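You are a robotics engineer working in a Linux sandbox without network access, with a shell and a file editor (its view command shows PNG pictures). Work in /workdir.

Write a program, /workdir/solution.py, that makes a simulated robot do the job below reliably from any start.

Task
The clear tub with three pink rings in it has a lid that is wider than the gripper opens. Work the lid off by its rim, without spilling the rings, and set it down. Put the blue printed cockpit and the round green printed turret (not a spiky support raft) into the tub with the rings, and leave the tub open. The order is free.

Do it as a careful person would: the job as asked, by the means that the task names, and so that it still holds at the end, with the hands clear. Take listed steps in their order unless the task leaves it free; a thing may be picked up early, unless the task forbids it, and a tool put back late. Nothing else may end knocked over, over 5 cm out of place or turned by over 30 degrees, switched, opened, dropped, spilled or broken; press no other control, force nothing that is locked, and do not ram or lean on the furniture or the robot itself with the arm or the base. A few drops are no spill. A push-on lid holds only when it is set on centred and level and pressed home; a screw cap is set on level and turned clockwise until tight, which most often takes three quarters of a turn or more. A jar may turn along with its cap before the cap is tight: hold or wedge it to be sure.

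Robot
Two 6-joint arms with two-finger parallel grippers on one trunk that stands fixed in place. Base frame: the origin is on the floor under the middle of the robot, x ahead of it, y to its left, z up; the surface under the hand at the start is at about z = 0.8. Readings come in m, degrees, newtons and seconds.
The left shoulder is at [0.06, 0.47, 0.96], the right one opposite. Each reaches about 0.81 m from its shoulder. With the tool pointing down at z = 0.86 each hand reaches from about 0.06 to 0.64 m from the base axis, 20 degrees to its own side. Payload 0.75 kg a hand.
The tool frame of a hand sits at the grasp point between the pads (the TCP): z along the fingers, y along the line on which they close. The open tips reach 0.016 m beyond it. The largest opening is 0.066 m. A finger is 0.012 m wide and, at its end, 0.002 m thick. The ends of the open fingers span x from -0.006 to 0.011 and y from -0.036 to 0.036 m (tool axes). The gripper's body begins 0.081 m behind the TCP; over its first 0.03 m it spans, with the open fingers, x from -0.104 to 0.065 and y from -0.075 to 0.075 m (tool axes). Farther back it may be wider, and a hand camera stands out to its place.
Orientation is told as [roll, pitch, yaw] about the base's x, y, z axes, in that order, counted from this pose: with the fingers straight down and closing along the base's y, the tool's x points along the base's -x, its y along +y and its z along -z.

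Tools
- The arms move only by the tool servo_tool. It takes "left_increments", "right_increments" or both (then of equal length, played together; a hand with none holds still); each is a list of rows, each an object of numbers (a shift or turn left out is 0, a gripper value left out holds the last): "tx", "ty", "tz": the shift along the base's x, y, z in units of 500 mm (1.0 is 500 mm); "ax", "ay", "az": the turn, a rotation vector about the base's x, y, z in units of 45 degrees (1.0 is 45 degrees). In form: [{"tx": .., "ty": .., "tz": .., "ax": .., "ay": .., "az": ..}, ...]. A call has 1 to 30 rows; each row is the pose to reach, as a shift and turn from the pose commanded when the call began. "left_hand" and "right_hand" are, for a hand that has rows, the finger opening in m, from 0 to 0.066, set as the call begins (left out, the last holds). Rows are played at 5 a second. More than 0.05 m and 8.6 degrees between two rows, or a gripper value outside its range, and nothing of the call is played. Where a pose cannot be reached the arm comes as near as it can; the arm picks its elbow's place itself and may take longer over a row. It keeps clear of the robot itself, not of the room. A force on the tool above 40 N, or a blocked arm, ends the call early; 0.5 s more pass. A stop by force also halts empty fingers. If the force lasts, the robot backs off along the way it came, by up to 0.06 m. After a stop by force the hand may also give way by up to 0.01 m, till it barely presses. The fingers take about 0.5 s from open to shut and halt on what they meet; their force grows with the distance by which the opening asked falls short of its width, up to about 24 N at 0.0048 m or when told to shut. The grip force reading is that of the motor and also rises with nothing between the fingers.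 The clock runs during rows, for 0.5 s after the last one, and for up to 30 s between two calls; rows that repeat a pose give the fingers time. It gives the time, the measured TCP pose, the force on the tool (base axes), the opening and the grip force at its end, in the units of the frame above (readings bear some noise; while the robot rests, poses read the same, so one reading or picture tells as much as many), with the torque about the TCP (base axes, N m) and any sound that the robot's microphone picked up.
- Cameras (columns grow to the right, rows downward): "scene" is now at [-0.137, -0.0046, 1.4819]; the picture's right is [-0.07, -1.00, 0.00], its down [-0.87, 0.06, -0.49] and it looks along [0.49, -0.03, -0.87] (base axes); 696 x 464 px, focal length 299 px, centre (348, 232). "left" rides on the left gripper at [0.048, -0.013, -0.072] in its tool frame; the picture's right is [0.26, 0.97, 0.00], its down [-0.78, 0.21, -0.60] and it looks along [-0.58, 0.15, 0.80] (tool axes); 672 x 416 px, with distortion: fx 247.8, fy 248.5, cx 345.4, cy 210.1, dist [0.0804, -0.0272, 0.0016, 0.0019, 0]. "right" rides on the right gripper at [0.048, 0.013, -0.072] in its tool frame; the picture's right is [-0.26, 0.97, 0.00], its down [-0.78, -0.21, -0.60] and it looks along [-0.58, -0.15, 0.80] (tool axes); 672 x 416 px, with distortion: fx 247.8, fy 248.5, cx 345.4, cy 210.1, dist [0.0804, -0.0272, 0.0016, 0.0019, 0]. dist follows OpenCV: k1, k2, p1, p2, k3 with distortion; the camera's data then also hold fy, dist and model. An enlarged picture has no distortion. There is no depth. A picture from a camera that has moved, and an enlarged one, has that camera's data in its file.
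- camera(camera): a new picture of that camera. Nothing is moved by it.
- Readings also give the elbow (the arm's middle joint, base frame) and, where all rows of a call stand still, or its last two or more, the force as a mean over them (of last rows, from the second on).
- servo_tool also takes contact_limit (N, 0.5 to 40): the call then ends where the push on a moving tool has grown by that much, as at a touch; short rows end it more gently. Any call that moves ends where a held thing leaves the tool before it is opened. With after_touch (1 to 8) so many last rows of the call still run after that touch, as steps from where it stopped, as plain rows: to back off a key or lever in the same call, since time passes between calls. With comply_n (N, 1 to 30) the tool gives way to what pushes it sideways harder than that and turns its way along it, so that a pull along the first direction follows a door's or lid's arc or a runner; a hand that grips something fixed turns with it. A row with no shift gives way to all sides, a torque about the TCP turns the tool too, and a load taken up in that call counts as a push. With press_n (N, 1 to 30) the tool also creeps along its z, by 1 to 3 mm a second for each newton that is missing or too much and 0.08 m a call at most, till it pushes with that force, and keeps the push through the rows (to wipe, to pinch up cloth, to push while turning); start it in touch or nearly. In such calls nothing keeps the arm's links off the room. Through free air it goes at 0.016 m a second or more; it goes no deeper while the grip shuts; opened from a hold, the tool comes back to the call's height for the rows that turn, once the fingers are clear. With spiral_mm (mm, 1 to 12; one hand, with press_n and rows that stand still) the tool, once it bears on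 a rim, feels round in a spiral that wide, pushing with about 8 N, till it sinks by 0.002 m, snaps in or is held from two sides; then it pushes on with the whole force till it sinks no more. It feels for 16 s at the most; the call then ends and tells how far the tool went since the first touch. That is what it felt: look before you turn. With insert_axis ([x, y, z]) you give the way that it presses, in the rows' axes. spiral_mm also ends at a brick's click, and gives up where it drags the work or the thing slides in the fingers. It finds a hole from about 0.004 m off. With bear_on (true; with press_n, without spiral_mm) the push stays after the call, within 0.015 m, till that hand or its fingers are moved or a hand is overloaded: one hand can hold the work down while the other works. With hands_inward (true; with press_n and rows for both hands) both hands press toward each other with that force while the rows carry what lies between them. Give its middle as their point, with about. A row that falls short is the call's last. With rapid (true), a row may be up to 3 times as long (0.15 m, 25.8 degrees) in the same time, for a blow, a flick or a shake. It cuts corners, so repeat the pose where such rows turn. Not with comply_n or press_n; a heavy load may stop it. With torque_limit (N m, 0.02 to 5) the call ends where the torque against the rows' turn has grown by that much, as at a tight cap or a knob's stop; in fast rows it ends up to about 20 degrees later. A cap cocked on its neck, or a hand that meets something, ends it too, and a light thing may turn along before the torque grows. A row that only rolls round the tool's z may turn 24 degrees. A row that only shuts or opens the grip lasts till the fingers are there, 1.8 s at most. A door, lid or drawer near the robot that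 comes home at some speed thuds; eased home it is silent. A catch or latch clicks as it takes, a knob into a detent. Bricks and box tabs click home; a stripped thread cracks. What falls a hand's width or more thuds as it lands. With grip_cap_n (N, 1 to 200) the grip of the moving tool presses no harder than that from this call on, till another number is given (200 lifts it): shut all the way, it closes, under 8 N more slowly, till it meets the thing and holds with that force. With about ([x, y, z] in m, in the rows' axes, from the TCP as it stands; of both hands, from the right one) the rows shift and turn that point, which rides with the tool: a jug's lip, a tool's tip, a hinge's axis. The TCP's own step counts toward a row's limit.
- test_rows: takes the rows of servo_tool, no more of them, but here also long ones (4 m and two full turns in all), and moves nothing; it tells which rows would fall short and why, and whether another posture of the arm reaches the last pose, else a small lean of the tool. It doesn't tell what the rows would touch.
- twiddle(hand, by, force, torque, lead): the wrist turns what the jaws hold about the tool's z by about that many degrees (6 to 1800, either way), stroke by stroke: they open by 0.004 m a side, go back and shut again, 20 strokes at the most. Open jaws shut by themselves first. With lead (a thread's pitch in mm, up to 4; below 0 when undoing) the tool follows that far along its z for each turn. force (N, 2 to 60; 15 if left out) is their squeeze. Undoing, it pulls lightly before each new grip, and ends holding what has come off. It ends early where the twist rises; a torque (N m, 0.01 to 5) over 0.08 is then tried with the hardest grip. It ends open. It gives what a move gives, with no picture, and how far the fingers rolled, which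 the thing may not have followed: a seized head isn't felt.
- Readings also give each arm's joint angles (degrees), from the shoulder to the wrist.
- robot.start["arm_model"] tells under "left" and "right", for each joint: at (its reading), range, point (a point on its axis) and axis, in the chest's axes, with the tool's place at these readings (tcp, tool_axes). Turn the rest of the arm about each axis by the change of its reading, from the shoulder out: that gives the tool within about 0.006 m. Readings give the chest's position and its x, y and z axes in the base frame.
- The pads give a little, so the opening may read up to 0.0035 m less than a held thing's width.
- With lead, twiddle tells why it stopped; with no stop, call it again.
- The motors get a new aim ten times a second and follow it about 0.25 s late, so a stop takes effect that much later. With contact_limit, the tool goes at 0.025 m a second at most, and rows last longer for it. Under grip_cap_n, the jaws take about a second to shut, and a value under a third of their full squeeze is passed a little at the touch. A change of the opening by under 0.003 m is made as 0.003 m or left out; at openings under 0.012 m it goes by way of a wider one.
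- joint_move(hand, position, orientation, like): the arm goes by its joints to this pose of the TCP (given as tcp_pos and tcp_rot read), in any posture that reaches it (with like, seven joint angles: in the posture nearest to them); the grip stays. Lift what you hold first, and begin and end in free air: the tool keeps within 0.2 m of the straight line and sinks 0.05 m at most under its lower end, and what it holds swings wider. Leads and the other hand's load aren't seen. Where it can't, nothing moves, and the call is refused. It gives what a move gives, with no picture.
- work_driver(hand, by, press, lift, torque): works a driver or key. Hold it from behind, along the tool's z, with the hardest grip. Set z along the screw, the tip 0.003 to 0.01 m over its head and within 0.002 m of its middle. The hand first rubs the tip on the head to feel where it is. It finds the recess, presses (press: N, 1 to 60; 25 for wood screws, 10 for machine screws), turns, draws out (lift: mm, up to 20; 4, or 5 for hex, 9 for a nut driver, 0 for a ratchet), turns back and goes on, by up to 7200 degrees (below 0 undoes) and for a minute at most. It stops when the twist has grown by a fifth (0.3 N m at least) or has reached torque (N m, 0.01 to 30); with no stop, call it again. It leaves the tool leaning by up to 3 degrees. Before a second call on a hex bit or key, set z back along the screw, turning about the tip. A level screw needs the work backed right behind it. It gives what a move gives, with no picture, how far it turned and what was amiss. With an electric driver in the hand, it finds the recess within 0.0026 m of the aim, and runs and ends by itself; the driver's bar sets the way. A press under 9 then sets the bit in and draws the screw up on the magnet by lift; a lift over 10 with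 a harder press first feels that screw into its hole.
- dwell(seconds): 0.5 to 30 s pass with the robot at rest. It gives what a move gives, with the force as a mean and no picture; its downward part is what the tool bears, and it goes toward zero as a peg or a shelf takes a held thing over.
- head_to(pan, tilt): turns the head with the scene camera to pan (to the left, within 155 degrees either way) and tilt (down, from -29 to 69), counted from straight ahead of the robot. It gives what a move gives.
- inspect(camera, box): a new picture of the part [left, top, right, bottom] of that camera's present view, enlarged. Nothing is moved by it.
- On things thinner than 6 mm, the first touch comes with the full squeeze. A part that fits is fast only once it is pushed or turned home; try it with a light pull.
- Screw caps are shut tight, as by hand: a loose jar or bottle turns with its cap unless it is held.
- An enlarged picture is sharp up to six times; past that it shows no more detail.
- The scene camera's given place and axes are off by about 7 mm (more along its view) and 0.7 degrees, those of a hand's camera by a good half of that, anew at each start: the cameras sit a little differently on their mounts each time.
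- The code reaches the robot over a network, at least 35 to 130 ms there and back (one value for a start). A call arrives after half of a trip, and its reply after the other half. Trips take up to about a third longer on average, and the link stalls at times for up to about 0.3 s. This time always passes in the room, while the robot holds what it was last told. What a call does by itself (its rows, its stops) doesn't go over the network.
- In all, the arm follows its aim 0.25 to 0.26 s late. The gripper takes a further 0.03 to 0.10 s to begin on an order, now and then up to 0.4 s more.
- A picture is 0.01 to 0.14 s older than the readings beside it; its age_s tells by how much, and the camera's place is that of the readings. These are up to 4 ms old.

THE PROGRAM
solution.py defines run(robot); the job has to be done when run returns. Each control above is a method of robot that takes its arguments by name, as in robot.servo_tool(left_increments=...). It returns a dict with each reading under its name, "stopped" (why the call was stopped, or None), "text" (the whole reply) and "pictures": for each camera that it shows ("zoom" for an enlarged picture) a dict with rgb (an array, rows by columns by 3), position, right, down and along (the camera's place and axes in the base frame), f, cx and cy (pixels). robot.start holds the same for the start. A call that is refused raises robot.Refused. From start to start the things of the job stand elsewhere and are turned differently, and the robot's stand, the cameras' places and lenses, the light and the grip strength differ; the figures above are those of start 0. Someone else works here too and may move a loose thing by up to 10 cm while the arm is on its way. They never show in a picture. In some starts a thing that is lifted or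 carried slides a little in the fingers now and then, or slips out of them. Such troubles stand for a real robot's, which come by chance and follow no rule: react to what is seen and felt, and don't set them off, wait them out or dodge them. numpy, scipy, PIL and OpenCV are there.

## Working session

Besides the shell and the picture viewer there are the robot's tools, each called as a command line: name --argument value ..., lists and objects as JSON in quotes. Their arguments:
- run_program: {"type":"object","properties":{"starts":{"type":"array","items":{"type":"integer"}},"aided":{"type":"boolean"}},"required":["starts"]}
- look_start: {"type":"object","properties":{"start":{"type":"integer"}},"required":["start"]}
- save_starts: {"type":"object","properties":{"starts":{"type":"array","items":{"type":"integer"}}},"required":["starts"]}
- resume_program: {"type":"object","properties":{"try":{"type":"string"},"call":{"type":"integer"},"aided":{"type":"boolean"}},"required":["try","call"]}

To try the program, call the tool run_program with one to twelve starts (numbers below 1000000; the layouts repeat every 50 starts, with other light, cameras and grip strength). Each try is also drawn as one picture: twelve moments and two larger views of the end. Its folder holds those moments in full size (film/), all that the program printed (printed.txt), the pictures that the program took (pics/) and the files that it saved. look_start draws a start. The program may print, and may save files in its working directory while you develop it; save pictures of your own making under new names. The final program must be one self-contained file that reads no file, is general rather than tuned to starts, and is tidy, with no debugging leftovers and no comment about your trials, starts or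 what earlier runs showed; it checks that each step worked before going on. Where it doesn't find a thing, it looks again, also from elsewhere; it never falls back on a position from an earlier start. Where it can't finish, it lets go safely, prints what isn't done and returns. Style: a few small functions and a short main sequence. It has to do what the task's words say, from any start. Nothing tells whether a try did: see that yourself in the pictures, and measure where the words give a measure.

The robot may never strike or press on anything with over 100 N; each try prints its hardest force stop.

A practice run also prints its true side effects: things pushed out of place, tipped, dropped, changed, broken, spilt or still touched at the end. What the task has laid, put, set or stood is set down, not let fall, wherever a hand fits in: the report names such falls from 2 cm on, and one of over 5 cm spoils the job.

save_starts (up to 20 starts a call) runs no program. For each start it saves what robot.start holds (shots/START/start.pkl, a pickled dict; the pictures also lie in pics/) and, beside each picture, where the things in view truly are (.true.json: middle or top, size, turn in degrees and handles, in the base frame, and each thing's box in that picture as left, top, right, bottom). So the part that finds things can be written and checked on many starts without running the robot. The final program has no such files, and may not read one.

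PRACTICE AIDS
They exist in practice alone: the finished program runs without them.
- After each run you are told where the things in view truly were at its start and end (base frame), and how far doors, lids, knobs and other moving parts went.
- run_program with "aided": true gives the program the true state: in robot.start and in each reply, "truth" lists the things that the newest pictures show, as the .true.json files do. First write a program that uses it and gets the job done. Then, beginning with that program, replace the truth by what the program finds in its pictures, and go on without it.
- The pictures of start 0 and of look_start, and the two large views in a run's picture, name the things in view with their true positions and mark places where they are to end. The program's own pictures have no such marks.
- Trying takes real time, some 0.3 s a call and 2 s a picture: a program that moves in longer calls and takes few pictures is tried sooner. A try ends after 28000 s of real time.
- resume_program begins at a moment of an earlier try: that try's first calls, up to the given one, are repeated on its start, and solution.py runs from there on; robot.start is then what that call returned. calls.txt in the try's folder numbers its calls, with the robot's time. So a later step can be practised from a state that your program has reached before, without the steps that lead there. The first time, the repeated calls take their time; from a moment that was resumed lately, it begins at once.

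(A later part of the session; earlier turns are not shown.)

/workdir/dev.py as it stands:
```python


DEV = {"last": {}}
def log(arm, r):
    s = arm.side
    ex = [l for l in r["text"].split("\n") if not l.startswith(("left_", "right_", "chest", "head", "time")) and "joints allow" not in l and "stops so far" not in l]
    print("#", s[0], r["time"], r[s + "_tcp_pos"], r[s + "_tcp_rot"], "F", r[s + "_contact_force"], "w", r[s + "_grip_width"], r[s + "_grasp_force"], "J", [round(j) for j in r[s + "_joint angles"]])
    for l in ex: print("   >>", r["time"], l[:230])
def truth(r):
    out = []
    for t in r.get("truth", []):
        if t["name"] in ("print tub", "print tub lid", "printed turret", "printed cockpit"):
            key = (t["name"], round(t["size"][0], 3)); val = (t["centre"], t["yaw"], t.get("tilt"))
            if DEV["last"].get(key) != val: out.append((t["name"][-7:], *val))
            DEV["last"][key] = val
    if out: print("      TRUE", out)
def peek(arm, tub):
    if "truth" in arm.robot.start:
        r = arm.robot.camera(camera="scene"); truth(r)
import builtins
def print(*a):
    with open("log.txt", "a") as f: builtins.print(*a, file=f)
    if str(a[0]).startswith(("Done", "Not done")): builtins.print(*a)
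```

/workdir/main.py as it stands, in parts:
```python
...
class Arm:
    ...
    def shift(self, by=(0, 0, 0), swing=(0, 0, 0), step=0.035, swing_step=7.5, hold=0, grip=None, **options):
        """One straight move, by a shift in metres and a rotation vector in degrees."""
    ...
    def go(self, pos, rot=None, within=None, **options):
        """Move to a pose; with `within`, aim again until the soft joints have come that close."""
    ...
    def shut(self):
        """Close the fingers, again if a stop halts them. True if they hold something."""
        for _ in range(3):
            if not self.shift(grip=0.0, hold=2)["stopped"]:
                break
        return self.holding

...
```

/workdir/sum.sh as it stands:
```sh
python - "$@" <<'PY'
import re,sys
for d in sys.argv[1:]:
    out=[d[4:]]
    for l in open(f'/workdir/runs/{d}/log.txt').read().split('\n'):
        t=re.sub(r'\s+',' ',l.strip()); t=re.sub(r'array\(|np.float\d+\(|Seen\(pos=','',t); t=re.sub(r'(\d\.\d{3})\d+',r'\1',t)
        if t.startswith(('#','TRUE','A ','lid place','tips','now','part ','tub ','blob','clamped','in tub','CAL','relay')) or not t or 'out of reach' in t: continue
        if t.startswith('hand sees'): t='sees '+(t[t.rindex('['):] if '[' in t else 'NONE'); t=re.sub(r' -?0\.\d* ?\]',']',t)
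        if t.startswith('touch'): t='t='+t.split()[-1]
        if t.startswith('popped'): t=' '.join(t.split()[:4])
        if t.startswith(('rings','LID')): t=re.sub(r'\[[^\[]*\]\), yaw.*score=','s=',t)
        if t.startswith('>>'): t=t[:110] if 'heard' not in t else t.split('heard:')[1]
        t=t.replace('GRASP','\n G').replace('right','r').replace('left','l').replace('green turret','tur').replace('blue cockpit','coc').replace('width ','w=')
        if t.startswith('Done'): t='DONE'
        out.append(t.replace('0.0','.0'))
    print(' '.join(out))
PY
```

run_program --starts '[210,260,213,313,308,310]' --aided true

```text
start 210: the program ran to its end; ended at 300 s after 251 calls; force stops 0; side effects: none; picture: runs/039_start210/film.png
truly, at the start (base frame, m): print tub middle [0.43, -0.2, 0.836], turned -90.0 degrees; printed cockpit middle [0.336, 0.071, 0.812], turned -162.0 degrees; printed turret middle [0.557, -0.052, 0.814], turned -82.0 degrees; print tub lid middle [0.43, -0.2, 0.87], turned -90.0 degrees; printed collar middle [0.393, -0.201, 0.825], turned -91.0 degrees; printed collar middle [0.393, -0.253, 0.825], turned -91.0 degrees; printed collar middle [0.394, -0.149, 0.825], turned -91.0 degrees; support raft middle [0.585, 0.105, 0.81], turned -110.0 degrees; support raft middle [0.585, -0.425, 0.812], turned -50.0 degrees; plastic scraper middle [0.648, -0.159, 0.803], turned -15.0 degrees; printed hull middle [0.65, -0.33, 0.815], turned -90.0 degrees; cockpit print middle [0.69, -0.03, 0.918], turned -90.0 degrees; turret print middle [0.69, 0.032, 0.921], turned -90.0 degrees; loaded build plate middle [0.69, 0.0, 0.856], turned -90.0 degrees
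truly, at the end (base frame, m): print tub middle [0.43, -0.199, 0.836], turned -87.0 degrees; printed cockpit middle [0.451, -0.233, 0.815], turned -89.0 degrees; printed turret middle [0.447, -0.167, 0.817], turned -88.0 degrees; print tub lid middle [0.429, -0.452, 0.805], turned -87.0 degrees; printed collar middle [0.395, -0.254, 0.825], turned -88.0 degrees; printed collar middle [0.393, -0.202, 0.825], turned -88.0 degrees; support raft middle [0.585, -0.425, 0.812], turned -50.0 degrees; printed collar middle [0.392, -0.149, 0.825], turned -88.0 degrees; masking tape middle [0.59, -0.575, 0.809], turned -90.0 degrees
truly, parts that move: kitchen scale tare button slides from 0 (shut) to 2 (open) mm: -0 at the start, -0 to -0 on the way, -0 at the end; stirrer knob turns from 0 (shut) to 180 (open) degrees: 0 at the start, 0 to 0 on the way, 0 at the end
Done: the lid is off and set down, and the cockpit and the turret are in the tub.

start 260: the program ran to its end; ended at 284 s after 245 calls; force stops 0; side effects: none; picture: runs/039_start260/film.png
truly, at the start (base frame, m): print tub middle [0.43, -0.2, 0.836], turned -90.0 degrees; printed cockpit middle [0.336, 0.071, 0.812], turned -162.0 degrees; printed turret middle [0.557, -0.052, 0.814], turned -82.0 degrees; print tub lid middle [0.43, -0.2, 0.87], turned -90.0 degrees; printed collar middle [0.393, -0.253, 0.825], turned -91.0 degrees; printed collar middle [0.393, -0.201, 0.825], turned -91.0 degrees; printed collar middle [0.394, -0.149, 0.825], turned -91.0 degrees; support raft middle [0.585, 0.105, 0.81], turned -110.0 degrees; support raft middle [0.585, -0.425, 0.812], turned -50.0 degrees; turret print middle [0.69, 0.032, 0.921], turned -90.0 degrees; printed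 hull middle [0.65, -0.33, 0.815], turned -90.0 degrees; cockpit print middle [0.69, -0.03, 0.918], turned -90.0 degrees; loaded build plate middle [0.69, 0.0, 0.856], turned -90.0 degrees
truly, at the end (base frame, m): print tub middle [0.428, -0.196, 0.836], turned -89.0 degrees; printed cockpit middle [0.457, -0.223, 0.815], turned -88.0 degrees; printed turret middle [0.452, -0.169, 0.817], turned -89.0 degrees; print tub lid middle [0.435, -0.45, 0.805], turned -88.0 degrees; printed collar middle [0.391, -0.25, 0.825], turned -90.0 degrees; printed collar middle [0.391, -0.198, 0.825], turned -90.0 degrees; support raft middle [0.585, -0.425, 0.812], turned -50.0 degrees; printed collar middle [0.39, -0.145, 0.825], turned -89.0 degrees; masking tape middle [0.59, -0.575, 0.809], turned -90.0 degrees
truly, parts that move: kitchen scale tare button slides from 0 (shut) to 2 (open) mm: -0 at the start, -0 to -0 on the way, -0 at the end; stirrer knob turns from 0 (shut) to 180 (open) degrees: 0 at the start, 0 to 0 on the way, 0 at the end
Done: the lid is off and set down, and the cockpit and the turret are in the tub.

start 213: the program ran to its end; ended at 364 s after 296 calls; force stops 0; side effects: none; picture: runs/039_start213/film.png
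truly, at the start (base frame, m): print tub middle [0.43, -0.1, 0.836], turned -90.0 degrees; printed cockpit middle [0.546, 0.071, 0.812], turned 169.0 degrees; printed turret middle [0.603, 0.046, 0.814], turned 112.0 degrees; print tub lid middle [0.43, -0.1, 0.87], turned -90.0 degrees; printed collar middle [0.394, -0.049, 0.825], turned -91.0 degrees; printed collar middle [0.393, -0.153, 0.825], turned -91.0 degrees; printed collar middle [0.393, -0.101, 0.825], turned -91.0 degrees; support raft middle [0.585, 0.205, 0.81], turned -110.0 degrees; support raft middle [0.585, -0.325, 0.812], turned -50.0 degrees; cockpit print middle [0.69, 0.07, 0.918], turned -90.0 degrees; turret print middle [0.69, 0.132, 0.921], turned -90.0 degrees; printed hull middle [0.65, -0.23, 0.815], turned -90.0 degrees
truly, at the end (base frame, m): print tub middle [0.432, -0.098, 0.836], turned -90.0 degrees; printed cockpit middle [0.458, -0.128, 0.815], turned 98.0 degrees; printed turret middle [0.458, -0.072, 0.817], turned 83.0 degrees; print tub lid middle [0.438, -0.346, 0.805], turned -88.0 degrees; masking tape middle [0.59, -0.475, 0.809], turned -90.0 degrees; printed collar middle [0.394, -0.154, 0.825], turned -90.0 degrees; support raft middle [0.585, -0.325, 0.812], turned -50.0 degrees; sponge middle [0.61, -0.56, 0.816]
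truly, parts that move: kitchen scale tare button slides from 0 (shut) to 2 (open) mm: -0 at the start, -0 to -0 on the way, -0 at the end; stirrer knob turns from 0 (shut) to 180 (open) degrees: 0 at the start, 0 to 0 on the way, 0 at the end
Done: the lid is off and set down, and the cockpit and the turret are in the tub.

start 313: the program ran to its end; ended at 406 s after 358 calls; force stops 0; side effects: none; picture: runs/039_start313/film.png
truly, at the start (base frame, m): print tub middle [0.43, -0.1, 0.836], turned -90.0 degrees; printed cockpit middle [0.546, 0.071, 0.812], turned 169.0 degrees; printed turret middle [0.603, 0.046, 0.814], turned 112.0 degrees; print tub lid middle [0.43, -0.1, 0.87], turned -90.0 degrees; printed collar middle [0.393, -0.153, 0.825], turned -91.0 degrees; printed collar middle [0.393, -0.101, 0.825], turned -91.0 degrees; printed collar middle [0.394, -0.049, 0.825], turned -91.0 degrees; support raft middle [0.585, -0.325, 0.812], turned -50.0 degrees; support raft middle [0.585, 0.205, 0.81], turned -110.0 degrees
truly, at the end (base frame, m): print tub middle [0.439, -0.092, 0.836], turned -90.0 degrees; printed cockpit middle [0.465, -0.119, 0.815], turned 95.0 degrees; printed turret middle [0.462, -0.062, 0.817], turned 150.0 degrees; print tub lid middle [0.442, -0.346, 0.805], turned -88.0 degrees; masking tape middle [0.59, -0.475, 0.809], turned -90.0 degrees; printed collar middle [0.403, -0.147, 0.825], turned -91.0 degrees; support raft middle [0.585, -0.325, 0.812], turned -50.0 degrees; sponge middle [0.61, -0.56, 0.816]
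truly, parts that move: kitchen scale tare button slides from 0 (shut) to 2 (open) mm: -0 at the start, -0 to -0 on the way, -0 at the end; stirrer knob turns from 0 (shut) to 180 (open) degrees: 0 at the start, 0 to 0 on the way, 0 at the end
Done: the lid is off and set down, and the cockpit and the turret are in the tub.

start 308: the program ran to its end; ended at 298 s after 249 calls; force stops 0; side effects: none; picture: runs/039_start308/film.png
truly, at the start (base frame, m): print tub middle [0.38, -0.2, 0.836], turned -90.0 degrees; printed cockpit middle [0.352, 0.168, 0.812], turned -38.0 degrees; printed turret middle [0.562, 0.015, 0.814], turned -23.0 degrees; print tub lid middle [0.38, -0.2, 0.87], turned -90.0 degrees; printed collar middle [0.343, -0.253, 0.825], turned -91.0 degrees; printed collar middle [0.343, -0.201, 0.825], turned -91.0 degrees; printed collar middle [0.344, -0.149, 0.825], turned -91.0 degrees; support raft middle [0.535, -0.425, 0.812], turned -50.0 degrees; support raft middle [0.535, 0.105, 0.81], turned -110.0 degrees; printed hull middle [0.6, -0.33, 0.815], turned -90.0 degrees; turret print middle [0.64, 0.032, 0.921], turned -90.0 degrees; cockpit print middle [0.64, -0.03, 0.918], turned -90.0 degrees; plastic scraper middle [0.598, -0.159, 0.803], turned -15.0 degrees; loaded build plate middle [0.64, 0.0, 0.856], turned -90.0 degrees; beaker middle [0.64, -0.5, 0.845], turned -90.0 degrees; masking tape middle [0.54, -0.575, 0.809], turned -90.0 degrees
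truly, at the end (base frame, m): print tub middle [0.38, -0.198, 0.836], turned -90.0 degrees; printed cockpit middle [0.397, -0.236, 0.815], turned 92.0 degrees; printed turret middle [0.406, -0.189, 0.817], turned -69.0 degrees; print tub lid middle [0.381, -0.447, 0.805], turned -89.0 degrees; printed collar middle [0.342, -0.251, 0.825], turned -91.0 degrees; support raft middle [0.535, -0.425, 0.812], turned -50.0 degrees; printed collar middle [0.343, -0.198, 0.825], turned -92.0 degrees; masking tape middle [0.54, -0.575, 0.809], turned -90.0 degrees; printed collar middle [0.345, -0.147, 0.825], turned -92.0 degrees; printed collar middle [0.57, 0.56, 0.813], turned -50.0 degrees; beaker middle [0.64, -0.5, 0.845], turned -90.0 degrees; sponge middle [0.56, -0.66, 0.816]; printed hull middle [0.6, -0.33, 0.815], turned -90.0 degrees
truly, parts that move: kitchen scale tare button slides from 0 (shut) to 2 (open) mm: -0 at the start, -0 to -0 on the way, -0 at the end; stirrer knob turns from 0 (shut) to 180 (open) degrees: 0 at the start, 0 to 0 on the way, 0 at the end
Done: the lid is off and set down, and the cockpit and the turret are in the tub.

start 310: the program ran to its end; ended at 331 s after 280 calls; force stops 0; side effects: none; picture: runs/039_start310/film.png
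truly, at the start (base frame, m): print tub middle [0.43, -0.2, 0.836], turned -90.0 degrees; printed cockpit middle [0.336, 0.071, 0.812], turned -162.0 degrees; printed turret middle [0.557, -0.052, 0.814], turned -82.0 degrees; print tub lid middle [0.43, -0.2, 0.87], turned -90.0 degrees; printed collar middle [0.393, -0.253, 0.825], turned -91.0 degrees; printed collar middle [0.393, -0.201, 0.825], turned -91.0 degrees; printed collar middle [0.394, -0.149, 0.825], turned -91.0 degrees; support raft middle [0.585, 0.105, 0.81], turned -110.0 degrees; turret print middle [0.69, 0.032, 0.921], turned -90.0 degrees; cockpit print middle [0.69, -0.03, 0.918], turned -90.0 degrees; loaded build plate middle [0.69, 0.0, 0.856], turned -90.0 degrees; support raft middle [0.585, -0.425, 0.812], turned -50.0 degrees
truly, at the end (base frame, m): print tub middle [0.425, -0.204, 0.836], turned -88.0 degrees; printed cockpit middle [0.453, -0.226, 0.815], turned -89.0 degrees; printed turret middle [0.452, -0.173, 0.817], turned 144.0 degrees; print tub lid middle [0.437, -0.451, 0.805], turned -87.0 degrees; printed collar middle [0.39, -0.258, 0.825], turned -87.0 degrees; printed collar middle [0.388, -0.205, 0.825], turned -90.0 degrees; printed collar middle [0.388, -0.153, 0.825], turned -90.0 degrees; support raft middle [0.585, -0.425, 0.812], turned -50.0 degrees; masking tape middle [0.59, -0.575, 0.809], turned -90.0 degrees
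truly, parts that move: kitchen scale tare button slides from 0 (shut) to 2 (open) mm: -0 at the start, -0 to -0 on the way, -0 at the end; stirrer knob turns from 0 (shut) to 180 (open) degrees: 0 at the start, 0 to 0 on the way, 0 at the end
Done: the lid is off and set down, and the cockpit and the turret are in the tub.
```

```bash
cd /workdir && ./sum.sh $(ls runs | grep ^039) | cut -c1-420
```

```text
start210 popped False toe 4.5  pop popped True toe 1.5 rings [-.004 .005] LID 0.369 [-.015 .009 0. ] 2.0 
 G r coc -.006 [0.336 .068] 20 -75 tilt0 head [-0. 0.] sees [ .001 -.006] sees [-.000 .001] t=-.003 miss -.010 .000 t=-.003 miss -.000 -.001 w=.030 over tub 0.27 [-.001 .001] put r .013 
 G r tur -.034 [ 0.557 -.058] 28 11 tilt-6 head None sees [.002 .001] sees [0. .001] t=.000 miss .006 -.003 t=.000 miss -.002 -.000 w=.035 over tub 0.31 [-.002 0. ] put r .008 DONE
start213  pop popped True toe 4.5 rings [-.004 .007] LID 0.384 [.002 .008 0. ] 2.0 
 G l coc -.016 [0.536 .064] 16 67 tilt-15 head [-0. -0.] sees [.012 .007] sees [-.002 -.002] t=-.002 miss -.004 -.001 w=.029 put l .009 
 G r coc -.004 [0.313 .034] 4 -53 tilt1 head [0. 0.] sees [.006 .017] sees [ .000 -.000] t=.006 miss .001 .003 w=.031 over tub 0.33 [-.001 0. ] put r .009 
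 G l tur -.024 [0.596 .038] 40 -39 tilt0 head [-.002 0. ] sees [-.002 .008] sees [-.001 -.001] t=-.000 miss .018 -.001 t=-.000 miss .002 .001 w=.034 put l .011 
 G r tur .004 [0.306 .023] 0 -11 tilt0 head [-0. -0.] sees [.001 .018] sees [ .002 -.002] t=.006 miss -.000 -.006 t=.006 miss -.001 -.002 w=.035 over tub 0.33 [-.001 0. ] put r .007 DONE
start260 popped False toe 4.5  pop popped True toe 1.5 rings [-.004 .005] LID 0.460 [.002 .007 0. ] 3.0 
 G r coc -.006 [0.332 .063] 16 -72 tilt0 head [-0. 0.] sees [.006 .000] sees [-.000 .001] t=-.001 miss -.007 -.002 t=-.001 miss -.000 -.001 w=.030 over tub 0.33 [0. .001] put r .011 
 G r tur -.031 [ 0.557 -.057] 28 12 tilt-6 head None sees [ .001 -.001] sees [.000 .001] t=.0 miss .010 -.002 t=.000 miss -.003 -.000 w=.034 over tub 0.32 [0. .001] put r .011 DONE
start308  pop popped True toe 4.5 rings [-.003 .009] LID 0.355 [.003 .008 0. ] -0.5 
 G l coc .019 [0.35 0.168] 0 -128 tilt0 head [0. 0.] sees [ .005 -.008] sees [-.001 .001] t=.001 miss -.001 -.003 w=.031 put l .003 
 G r coc .011 [ 0.298 -.035] 0 -64 tilt0 head [-.001 .002] sees [-.007 .007] sees [ .004 -.002] t=.006 miss -.000 .003 w=.030 over tub 0.22 [0. .001] put r .009 
 G r tur -.033 [0.567 .007] 44 43 tilt0 head None sees [ .006 -.008] sees [.006 .001] t=.007 miss .002 .001 w=.035 over tub 0.25 [-.001 .001] put r .019 DONE
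start310 popped False toe 4.5  pop popped True toe 1.5 rings [-.004 .008] LID 0.381 [.002 .007 0. ] 3.0 
 G r coc -.006 [0.335 .061] 16 -74 tilt0 head [ 0. -0.] sees [.003 .002] sees [.000 .002] t=-.002 miss -.009 .000 t=-.001 miss .000 -.001 w=.030 over tub 0.3 [0. 0.] put r .010 
 G r tur -.029 [ 0.553 -.061] 24 142 tilt-11 head [-.001 -0. ] sees [.009 .002] sees [-.000 .001] t=.012 miss -.006 .002 t=.009 miss -.001 .001 >> 261.0 stopped in row 2 (r hand): the held thing l the tool; the commanded pose is now the measured o w=.0 
 G r tur -.030 [ 0.592 -.078] 28 36 tilt0 head [ 0. -0.] sees [0. .000] sees [.000 .002] t=-.001 miss .008 -.000 t=-.001 miss .001 .001 w=.035 over tub 0.28 [-.001 0. ] put r .011 DONE
start313  pop popped True toe 4.5  snap  pop popped True toe 1.5 rings [-.003 .013] LID 0.326 [.002 .006 0. ] 1.0 
 G l coc -.017 [0.537 .064] 16 67 tilt-15 head [ 0. -0.] sees [.012 .01] sees [-.000 -.002] t=-.002 miss -.004 -.002 t=-.002 miss .000 -.001 w=.029 put l .01 
 G r coc -.000 [0.327 .034] 4 -55 tilt1 head [ 0. -0.] sees [.001 .019] sees [ .000 -.003] t=.007 miss .004 .000 w=.030 over tub 0.3 [-.001 .001] put r .009 
 G l tur -.025 [0.596 .039] 40 -39 tilt0 head [-.003 -.001] sees [.000 .006] sees [-.003 .000] t=.000 miss .006 -.003 t=-.000 miss .002 -.001 w=.0 
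 G l tur -.031 [0.594 .007] 40 -41 tilt0 head [-.004 -.001] sees [.002 .007] sees [-.003 .001] t=-.000 miss .006 -.003 t=-.000 miss .003 .000 w=.030 put l .021 
 G r tur .003 [0.309 .031] 0 -11 tilt0 head [-0. -0.] sees [-.000 .017] sees [ .000 -.002] t=.006 miss .004 -.005 t=.006 miss -.002 -.003 w=.035 over tub 0.34 [0. 0.] put r .013 DONE
```

```bash
cd /workdir && cat runs/02[3-8]*/log.txt runs/03[1-29]*/log.txt | grep " CAL " | tr -d '[]' | python -c "
import sys,numpy as np
R={'left':[],'right':[]}
for l in sys.stdin:
    t=l.split(); R[t[1]].append([float(v) for v in t[2:]])
for k,v in R.items():
    v=np.array(v); print(k,len(v),'\n',np.percentile(v,[0,5,50,95,100],axis=0).round(4))
"; grep -c "tips" runs/02[3-8]*/log.txt runs/03[1-29]*/log.txt | awk -F: '$2!=4'
cat > faults.py <<'E'


_ft, _fp, _carry = find_tub, find_part, carry
def find_tub(eyes):
    t = _ft(eyes)
    DEV["t"] = DEV.get("t", 0) + 1
    if DEV["t"] == 1:
        DEV["k"] = int(t.pos[0] > 0.36) + int(t.pos[0] > 0.41)
        t = t._replace(pos=t.pos + [[0.03, -0.08, 0], [-0.07, 0.05, 0], [0.02, 0.02, 0]][DEV["k"]]); print("   FAKE tub")
    return t
def find_part(eyes, part):
    s = _fp(eyes, part)
    if s is not None and not DEV.get("picked"):
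        s = s._replace(pos=s.pos + [[0.0, 0.07, 0], [-0.03, 0.03, 0], [-0.015, 0.01, 0]][DEV["k"]]); print("   FAKE part")
    return s
_home = home_in
def home_in(eyes, grasp):
    DEV["picked"] = True
    return _home(eyes, grasp)
def carry(arm, place, rot, heights):
    DEV["c"] = DEV.get("c", 0) + 1
    if DEV["c"] in ([1], [2], [3])[DEV["k"]]:
        arm.go(arm.pos + 0.5 * (place - arm.pos) * [1, 1, 0])
        arm.shift(grip=0.06, hold=3); arm.shut(); print("   FAKE slip")
    return _carry(arm, place, rot, heights)
E
cat main.py dev.py faults.py > solution.py
```

```text
left 71 
 [[-2.12e-02 -1.11e-02 -9.60e-03 -7.10e+00 -4.90e-03]
 [-1.52e-02 -4.40e-03 -7.00e-03 -3.20e+00 -7.00e-04]
 [ 5.60e-03  7.90e-03 -2.80e-03 -8.00e-01  2.50e-03]
 [ 2.29e-02  1.68e-02  7.60e-03  5.20e+00  5.70e-03]
 [ 3.26e-02  2.66e-02  8.90e-03  6.10e+00  9.40e-03]]
right 71 
 [[-4.56e-02 -1.97e-02 -2.08e-02 -6.30e+00 -3.60e-03]
 [-3.54e-02 -1.87e-02 -2.06e-02 -3.40e+00 -1.60e-03]
 [-1.05e-02  7.00e-04 -1.08e-02  2.80e+00  2.70e-03]
 [ 8.50e-03  1.30e-02  0.00e+00  9.00e+00  6.60e-03]
 [ 3.37e-02  2.53e-02  1.30e-03  1.53e+01  7.60e-03]]
runs/023_start13/log.txt:2
runs/023_start3/log.txt:2
runs/023_start55/log.txt:2
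runs/023_start57/log.txt:2
runs/023_start58/log.txt:2
runs/023_start59/log.txt:2
runs/023_start60/log.txt:2
runs/023_start63/log.txt:2
runs/023_start64/log.txt:2
runs/023_start67/log.txt:2
runs/023_start69/log.txt:2
runs/023_start8/log.txt:2
runs/024_start63/log.txt:10
runs/025_start12/log.txt:2
runs/025_start66/log.txt:2
runs/031_start208/log.txt:6
```

run_program --starts '[300,304,306,307,309]' --aided true

```text
start 300: the program ran to its end; ended at 365 s after 307 calls; force stops 0; side effects: none; picture: runs/040_start300/film.png
truly, at the start (base frame, m): print tub middle [0.33, -0.1, 0.836], turned -90.0 degrees; printed cockpit middle [0.375, 0.044, 0.812], turned -170.0 degrees; printed turret middle [0.401, 0.211, 0.814], turned -140.0 degrees; print tub lid middle [0.33, -0.1, 0.87], turned -90.0 degrees; printed collar middle [0.293, -0.101, 0.825], turned -91.0 degrees; printed collar middle [0.294, -0.049, 0.825], turned -91.0 degrees; printed collar middle [0.293, -0.153, 0.825], turned -91.0 degrees; cockpit print middle [0.59, 0.07, 0.918], turned -90.0 degrees; turret print middle [0.59, 0.132, 0.921], turned -90.0 degrees; support raft middle [0.485, 0.205, 0.81], turned -110.0 degrees; loaded build plate middle [0.59, 0.1, 0.856], turned -90.0 degrees; plastic scraper middle [0.548, -0.059, 0.803], turned -15.0 degrees; printed hull middle [0.55, -0.23, 0.815], turned -90.0 degrees; support raft middle [0.485, -0.325, 0.812], turned -50.0 degrees
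truly, at the end (base frame, m): print tub middle [0.335, -0.102, 0.836], turned -90.0 degrees; printed cockpit middle [0.359, -0.084, 0.815], turned -85.0 degrees; printed turret middle [0.357, -0.134, 0.817], turned 147.0 degrees; print tub lid middle [0.332, -0.35, 0.805], turned -89.0 degrees; masking tape middle [0.49, -0.475, 0.809], turned -90.0 degrees; support raft middle [0.485, -0.325, 0.812], turned -50.0 degrees; sponge middle [0.51, -0.56, 0.816]; printed collar middle [0.298, -0.155, 0.825], turned -91.0 degrees; beaker middle [0.59, -0.4, 0.845], turned -90.0 degrees; steel parts tray middle [0.57, 0.35, 0.81], turned -88.0 degrees; printed collar middle [0.52, 0.66, 0.813], turned -50.0 degrees; printed cockpit middle [0.57, 0.31, 0.814], turned -70.0 degrees; support raft middle [0.485, 0.205, 0.81], turned -110.0 degrees; support raft middle [0.61, 0.5, 0.808], turned -25.0 degrees; printed collar middle [0.299, -0.103, 0.825], turned -91.0 degrees; stirring bar middle [0.61, -0.53, 0.805], turned -70.0 degrees
truly, parts that move: kitchen scale tare button slides from 0 (shut) to 2 (open) mm: -0 at the start, -0 to -0 on the way, -0 at the end; stirrer knob turns from 0 (shut) to 180 (open) degrees: 0 at the start, 0 to 0 on the way, 0 at the end
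Done: the lid is off and set down, and the cockpit and the turret are in the tub.

start 304: the program ran to its end; ended at 357 s after 303 calls; force stops 0; side effects: raw part was dropped, not set down; printed turret was let fall 9 cm into its place; picture: runs/040_start304/film.png
truly, at the start (base frame, m): print tub middle [0.38, -0.1, 0.836], turned -90.0 degrees; printed cockpit middle [0.345, 0.037, 0.812], turned 180.0 degrees; printed turret middle [0.491, 0.271, 0.814], turned 19.0 degrees; print tub lid middle [0.38, -0.1, 0.87], turned -90.0 degrees; printed collar middle [0.343, -0.153, 0.825], turned -91.0 degrees; printed collar middle [0.343, -0.101, 0.825], turned -91.0 degrees; printed collar middle [0.344, -0.049, 0.825], turned -91.0 degrees; support raft middle [0.535, -0.325, 0.812], turned -50.0 degrees; printed hull middle [0.6, -0.23, 0.815], turned -90.0 degrees; support raft middle [0.535, 0.205, 0.81], turned -110.0 degrees; plastic scraper middle [0.598, -0.06, 0.803], turned -15.0 degrees; cockpit print middle [0.64, 0.07, 0.918], turned -90.0 degrees; turret print middle [0.64, 0.132, 0.921], turned -90.0 degrees; loaded build plate middle [0.64, 0.1, 0.856], turned -90.0 degrees
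truly, at the end (base frame, m): print tub middle [0.381, -0.103, 0.836], turned -90.0 degrees; printed cockpit middle [0.414, -0.129, 0.815], turned -97.0 degrees; printed turret middle [0.336, -0.032, 0.818], turned -8.0 degrees; print tub lid middle [0.38, -0.35, 0.805], turned -90.0 degrees; masking tape middle [0.54, -0.475, 0.809], turned -90.0 degrees; printed collar middle [0.344, -0.161, 0.825], turned -87.0 degrees; support raft middle [0.535, -0.325, 0.812], turned -50.0 degrees; sponge middle [0.56, -0.56, 0.816]; printed collar middle [0.345, -0.114, 0.825], turned -88.0 degrees; beaker middle [0.64, -0.4, 0.845], turned -90.0 degrees; support raft middle [0.535, 0.205, 0.81], turned -110.0 degrees; printed collar middle [0.57, 0.66, 0.813], turned -50.0 degrees; steel parts tray middle [0.62, 0.35, 0.81], turned -88.0 degrees
truly, parts that move: kitchen scale tare button slides from 0 (shut) to 2 (open) mm: -0 at the start, -0 to -0 on the way, -0 at the end; stirrer knob turns from 0 (shut) to 180 (open) degrees: 0 at the start, 0 to 0 on the way, 0 at the end
Done: the lid is off and set down, and the cockpit and the turret are in the tub.

start 306: the program ran to its end; ended at 350 s after 288 calls; force stops 0; side effects: raw part was dropped, not set down; printed turret was let fall 10 cm into its place; picture: runs/040_start306/film.png
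truly, at the start (base frame, m): print tub middle [0.43, -0.15, 0.836], turned -90.0 degrees; printed cockpit middle [0.347, 0.07, 0.812], turned 85.0 degrees; printed turret middle [0.385, 0.162, 0.814], turned 78.0 degrees; print tub lid middle [0.43, -0.15, 0.87], turned -90.0 degrees; printed collar middle [0.393, -0.151, 0.825], turned -91.0 degrees; printed collar middle [0.394, -0.099, 0.825], turned -91.0 degrees; printed collar middle [0.393, -0.203, 0.825], turned -91.0 degrees; plastic scraper middle [0.648, -0.109, 0.803], turned -15.0 degrees; support raft middle [0.585, -0.375, 0.812], turned -50.0 degrees; cockpit print middle [0.69, 0.02, 0.918], turned -90.0 degrees; printed hull middle [0.65, -0.28, 0.815], turned -90.0 degrees; support raft middle [0.585, 0.155, 0.81], turned -110.0 degrees
truly, at the end (base frame, m): print tub middle [0.43, -0.149, 0.836], turned -90.0 degrees; printed cockpit middle [0.454, -0.124, 0.815], turned 87.0 degrees; printed turret middle [0.449, -0.184, 0.817], turned 104.0 degrees; print tub lid middle [0.43, -0.4, 0.805], turned -89.0 degrees; printed collar middle [0.393, -0.202, 0.825], turned -91.0 degrees; printed collar middle [0.394, -0.15, 0.825], turned -91.0 degrees; support raft middle [0.585, -0.375, 0.812], turned -50.0 degrees; masking tape middle [0.59, -0.525, 0.809], turned -90.0 degrees; printed collar middle [0.395, -0.098, 0.825], turned -91.0 degrees
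truly, parts that move: kitchen scale tare button slides from 0 (shut) to 2 (open) mm: -0 at the start, -0 to -0 on the way, -0 at the end; stirrer knob turns from 0 (shut) to 180 (open) degrees: 0 at the start, 0 to 0 on the way, 0 at the end
Done: the lid is off and set down, and the cockpit and the turret are in the tub.

start 307: the program ran to its end; ended at 382 s after 329 calls; force stops 0; side effects: raw part was dropped, not set down; printed turret was let fall 10 cm into its place; picture: runs/040_start307/film.png
truly, at the start (base frame, m): print tub middle [0.38, -0.2, 0.836], turned -90.0 degrees; printed cockpit middle [0.274, 0.133, 0.812], turned 63.0 degrees; printed turret middle [0.471, 0.124, 0.814], turned 72.0 degrees; print tub lid middle [0.38, -0.2, 0.87], turned -90.0 degrees; printed collar middle [0.344, -0.149, 0.825], turned -91.0 degrees; printed collar middle [0.343, -0.201, 0.825], turned -91.0 degrees; printed collar middle [0.343, -0.253, 0.825], turned -91.0 degrees; support raft middle [0.535, 0.105, 0.81], turned -110.0 degrees; turret print middle [0.64, 0.032, 0.921], turned -90.0 degrees; cockpit print middle [0.64, -0.03, 0.918], turned -90.0 degrees; loaded build plate middle [0.64, 0.0, 0.856], turned -90.0 degrees
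truly, at the end (base frame, m): print tub middle [0.388, -0.198, 0.836], turned -90.0 degrees; printed cockpit middle [0.41, -0.23, 0.815], turned 85.0 degrees; printed turret middle [0.432, -0.134, 0.818], turned -180.0 degrees; print tub lid middle [0.382, -0.445, 0.805], turned -91.0 degrees; printed collar middle [0.351, -0.252, 0.825], turned -91.0 degrees; printed collar middle [0.352, -0.2, 0.825], turned -91.0 degrees; support raft middle [0.535, -0.425, 0.812], turned -50.0 degrees; masking tape middle [0.54, -0.575, 0.809], turned -90.0 degrees; printed collar middle [0.353, -0.148, 0.825], turned -91.0 degrees; printed collar middle [0.57, 0.56, 0.813], turned -50.0 degrees; printed hull middle [0.6, -0.33, 0.815], turned -90.0 degrees; beaker middle [0.64, -0.5, 0.845], turned -90.0 degrees; sponge middle [0.56, -0.66, 0.816]
truly, parts that move: kitchen scale tare button slides from 0 (shut) to 2 (open) mm: -0 at the start, -0 to -0 on the way, -0 at the end; stirrer knob turns from 0 (shut) to 180 (open) degrees: 0 at the start, 0 to 0 on the way, 0 at the end
Done: the lid is off and set down, and the cockpit and the turret are in the tub.

start 309: the program ran to its end; ended at 328 s after 257 calls; force stops 0; side effects: raw part was dropped, not set down; printed turret was let fall 8 cm into its place; picture: runs/040_start309/film.png
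truly, at the start (base frame, m): print tub middle [0.38, -0.15, 0.836], turned -90.0 degrees; printed cockpit middle [0.429, 0.038, 0.812], turned -86.0 degrees; printed turret middle [0.344, 0.021, 0.814], turned -38.0 degrees; print tub lid middle [0.38, -0.15, 0.87], turned -90.0 degrees; printed collar middle [0.343, -0.203, 0.825], turned -91.0 degrees; printed collar middle [0.343, -0.151, 0.825], turned -91.0 degrees; printed collar middle [0.344, -0.099, 0.825], turned -91.0 degrees; support raft middle [0.535, -0.375, 0.812], turned -50.0 degrees; printed hull middle [0.6, -0.28, 0.815], turned -90.0 degrees; support raft middle [0.535, 0.155, 0.81], turned -110.0 degrees; plastic scraper middle [0.598, -0.109, 0.803], turned -15.0 degrees; turret print middle [0.64, 0.082, 0.921], turned -90.0 degrees; cockpit print middle [0.64, 0.02, 0.918], turned -90.0 degrees; loaded build plate middle [0.64, 0.05, 0.856], turned -90.0 degrees; sanding block middle [0.704, -0.17, 0.815], turned -90.0 degrees; beaker middle [0.64, -0.45, 0.845], turned -90.0 degrees
truly, at the end (base frame, m): print tub middle [0.377, -0.15, 0.836], turned -89.0 degrees; printed cockpit middle [0.402, -0.127, 0.815], turned -86.0 degrees; printed turret middle [0.422, -0.214, 0.817], turned 1.0 degrees; print tub lid middle [0.393, -0.401, 0.805], turned -90.0 degrees; printed collar middle [0.341, -0.206, 0.825], turned -90.0 degrees; support raft middle [0.535, -0.375, 0.812], turned -50.0 degrees; masking tape middle [0.54, -0.525, 0.809], turned -90.0 degrees; printed collar middle [0.341, -0.154, 0.825], turned -90.0 degrees; sponge middle [0.56, -0.61, 0.816]; printed collar middle [0.57, 0.61, 0.813], turned -50.0 degrees; beaker middle [0.64, -0.45, 0.845], turned -90.0 degrees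; printed collar middle [0.341, -0.102, 0.825], turned -90.0 degrees; printed hull middle [0.6, -0.28, 0.815], turned -90.0 degrees
truly, parts that move: kitchen scale tare button slides from 0 (shut) to 2 (open) mm: -0 at the start, -0 to -0 on the way, -0 at the end; stirrer knob turns from 0 (shut) to 180 (open) degrees: 0 at the start, 0 to 0 on the way, 0 at the end
Done: the lid is off and set down, and the cockpit and the turret are in the tub.
```

```bash
cd /workdir && ./sum.sh $(ls runs | grep ^040) | cut -c1-420
```

```text
start300 FAKE tub  pop popped True toe 4.5 rings [-.003 .008] LID 0.438 [-.001 .017 0. ] 1.0 FAKE part FAKE part 
 G l coc .019 [0.391 0.117] 0 -82 tilt0 head [-0. -.07] 
 G l tur .019 [0.418 0.215] 0 -20 tilt0 head [-0. -0.] sees [-.020 -.018] sees [-.003 .005] t=.002 miss .000 .003 w=.036 FAKE slip 
 G r tur -.008 [0.345 0.141] 28 82 tilt-6 head None sees [-.019 -.012] sees [ .004 -.001] t=.003 miss .007 -.002 t=.004 miss .000 .003 w=.034 over tub 0.34 [-.001 0. ] put r .019 
 G l coc .010 [0.391 .047] 12 -80 tilt-3 head [ 0. -0.] sees [-.017 -.015] sees [-.001 .007] t=.002 miss -.001 .001 w=.031 put l .005 
 G r coc .010 [0.284 .068] 0 -69 tilt0 head [ 0. -0.] sees [-.016 -.001] sees [ .001 -.000] t=.004 miss .000 -.0 w=.031 over tub 0.36 [0. .001] put r .007 DONE
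start304 FAKE tub  pop popped True toe 4.5 rings [-.003 .007] LID 0.360 [-.005 .01 0. ] 0.5 FAKE part FAKE part 
 G r coc -.007 [0.32 .065] 12 89 tilt-4 head None sees NONE 
 G l tur .011 [0.498 0.274] 0 -84 tilt0 head [.001 0. ] sees [-.007 -.004] sees [.000 .001] t=.000 miss -.000 .001 w=.035 put l .001 
 G r tur .002 [0.284 .029] 0 -24 tilt0 head [0. 0.] sees [ .002 -.005] sees [-.002 .001] t=-.002 miss -.001 .001 w=.035 FAKE slip 
 G l coc .009 [0.35 .035] 16 -93 tilt-2 head [ 0. -0.] sees [-.005 .002] sees [.001 .002] t=.002 miss .0 -.001 w=.031 put l .01 
 G r coc .004 [0.298 .036] 0 -64 tilt0 head [-0. 0.] sees [ .004 -.003] sees [-.003 .002] t=-.003 miss -.003 -.004 t=-.003 miss .002 -.003 w=.031 over tub 0.33 [-.001 0. ] put r .003 DONE
start306 FAKE tub  pop popped True toe 4.5 rings [-.004 .005] LID 0.311 [-.004 .008 0. ] .0 FAKE part FAKE part 
 G l tur .02 [0.368 0.165] 0 -45 tilt0 head [ .014 -.01 ] sees [.018 .002] sees [-.000 -.001] t=.000 miss .003 -.000 w=.037 put l .000 
 G r tur .011 [ 0.351 -.012] 0 -47 tilt0 head [ 0. -0.] sees [ .006 -.001] sees [-.000 .001] t=-.003 miss -.000 .000 w=.035 over tub 0.32 [0. .001]  thud FAKE slip 
 G l coc .019 [0.341 .064] 0 -4 tilt0 head [ 0. -0.] sees [.005 .012] sees [-.001 -.001] t=.000 miss -.001 .000 w=.031 put l .000 
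 G r coc .007 [0.346 .008] 4 -61 tilt-2 head [-0. 0.] sees [ .007 -.001] sees [-.000 .002] t=-.004 miss -.003 -.001 w=.031 over tub 0.33 [0. 0.] put r .004 DONE
start307 FAKE tub  pop popped True toe 4.5  snap popped False toe 1.5  pop popped True toe 7.5 rings [-.002 .008] LID 0.396 [-.004 .011 0. ] -1.0 FAKE part FAKE part 
 G l tur .02 [0.425 0.146] 0 -42 tilt0 head None sees [ .048 -.008] sees [ .000 -.007] t=.000 miss .000 -.002 w=.036 put l .000 
 G r tur .013 [ 0.322 -.067] 0 -78 tilt0 head [-0. 0.] sees [.017 .017] sees [-.000 -.003] t=-.000 miss .001 -.002 w=.036 FAKE slip 
 G l coc -.000 [0.256 0.125] 4 -4 tilt-2 head [-0. 0.] sees [.021 .020] sees [-.001 -.003] t=.000 miss -.003 -.004 t=.001 miss -.007 .006 t=.000 miss -.001 .002 w=.030 put l .004 
 G r coc .012 [ 0.292 -.032] 0 -64 tilt0 head [-.001 .002] sees [.015 .018] sees [-0. -.001] t=-.000 miss -.001 -.003 w=.031 over tub 0.27 [0. 0.] put r .004 DONE
start309 FAKE tub  pop popped True toe 4.5 rings [-.004 .008] LID 0.417 [.008 .009 0. ] 0.5 FAKE part FAKE part 
 G r tur .013 [0.31 .046] 0 -41 tilt0 head None sees [ .030 -.024] sees [ .001 -.000] t=.002 miss -.000 .000 w=.035 over tub 0.33 [0. .001]  thud FAKE slip 
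 G l coc .015 [0.424 .034] 4 4 tilt0 head [-0. 0.] sees [ .002 -.001] sees [-.001 .001] t=-.000 miss -.003 .000 w=.030 put l .000 
 G r coc .016 [0.307 .012] 0 -56 tilt0 head [-.002 .002] sees [.002 .006] sees [.000 .001] t=.002 miss -.002 .001 w=.031 over tub 0.32 [0. .001] put r .004 DONE
```

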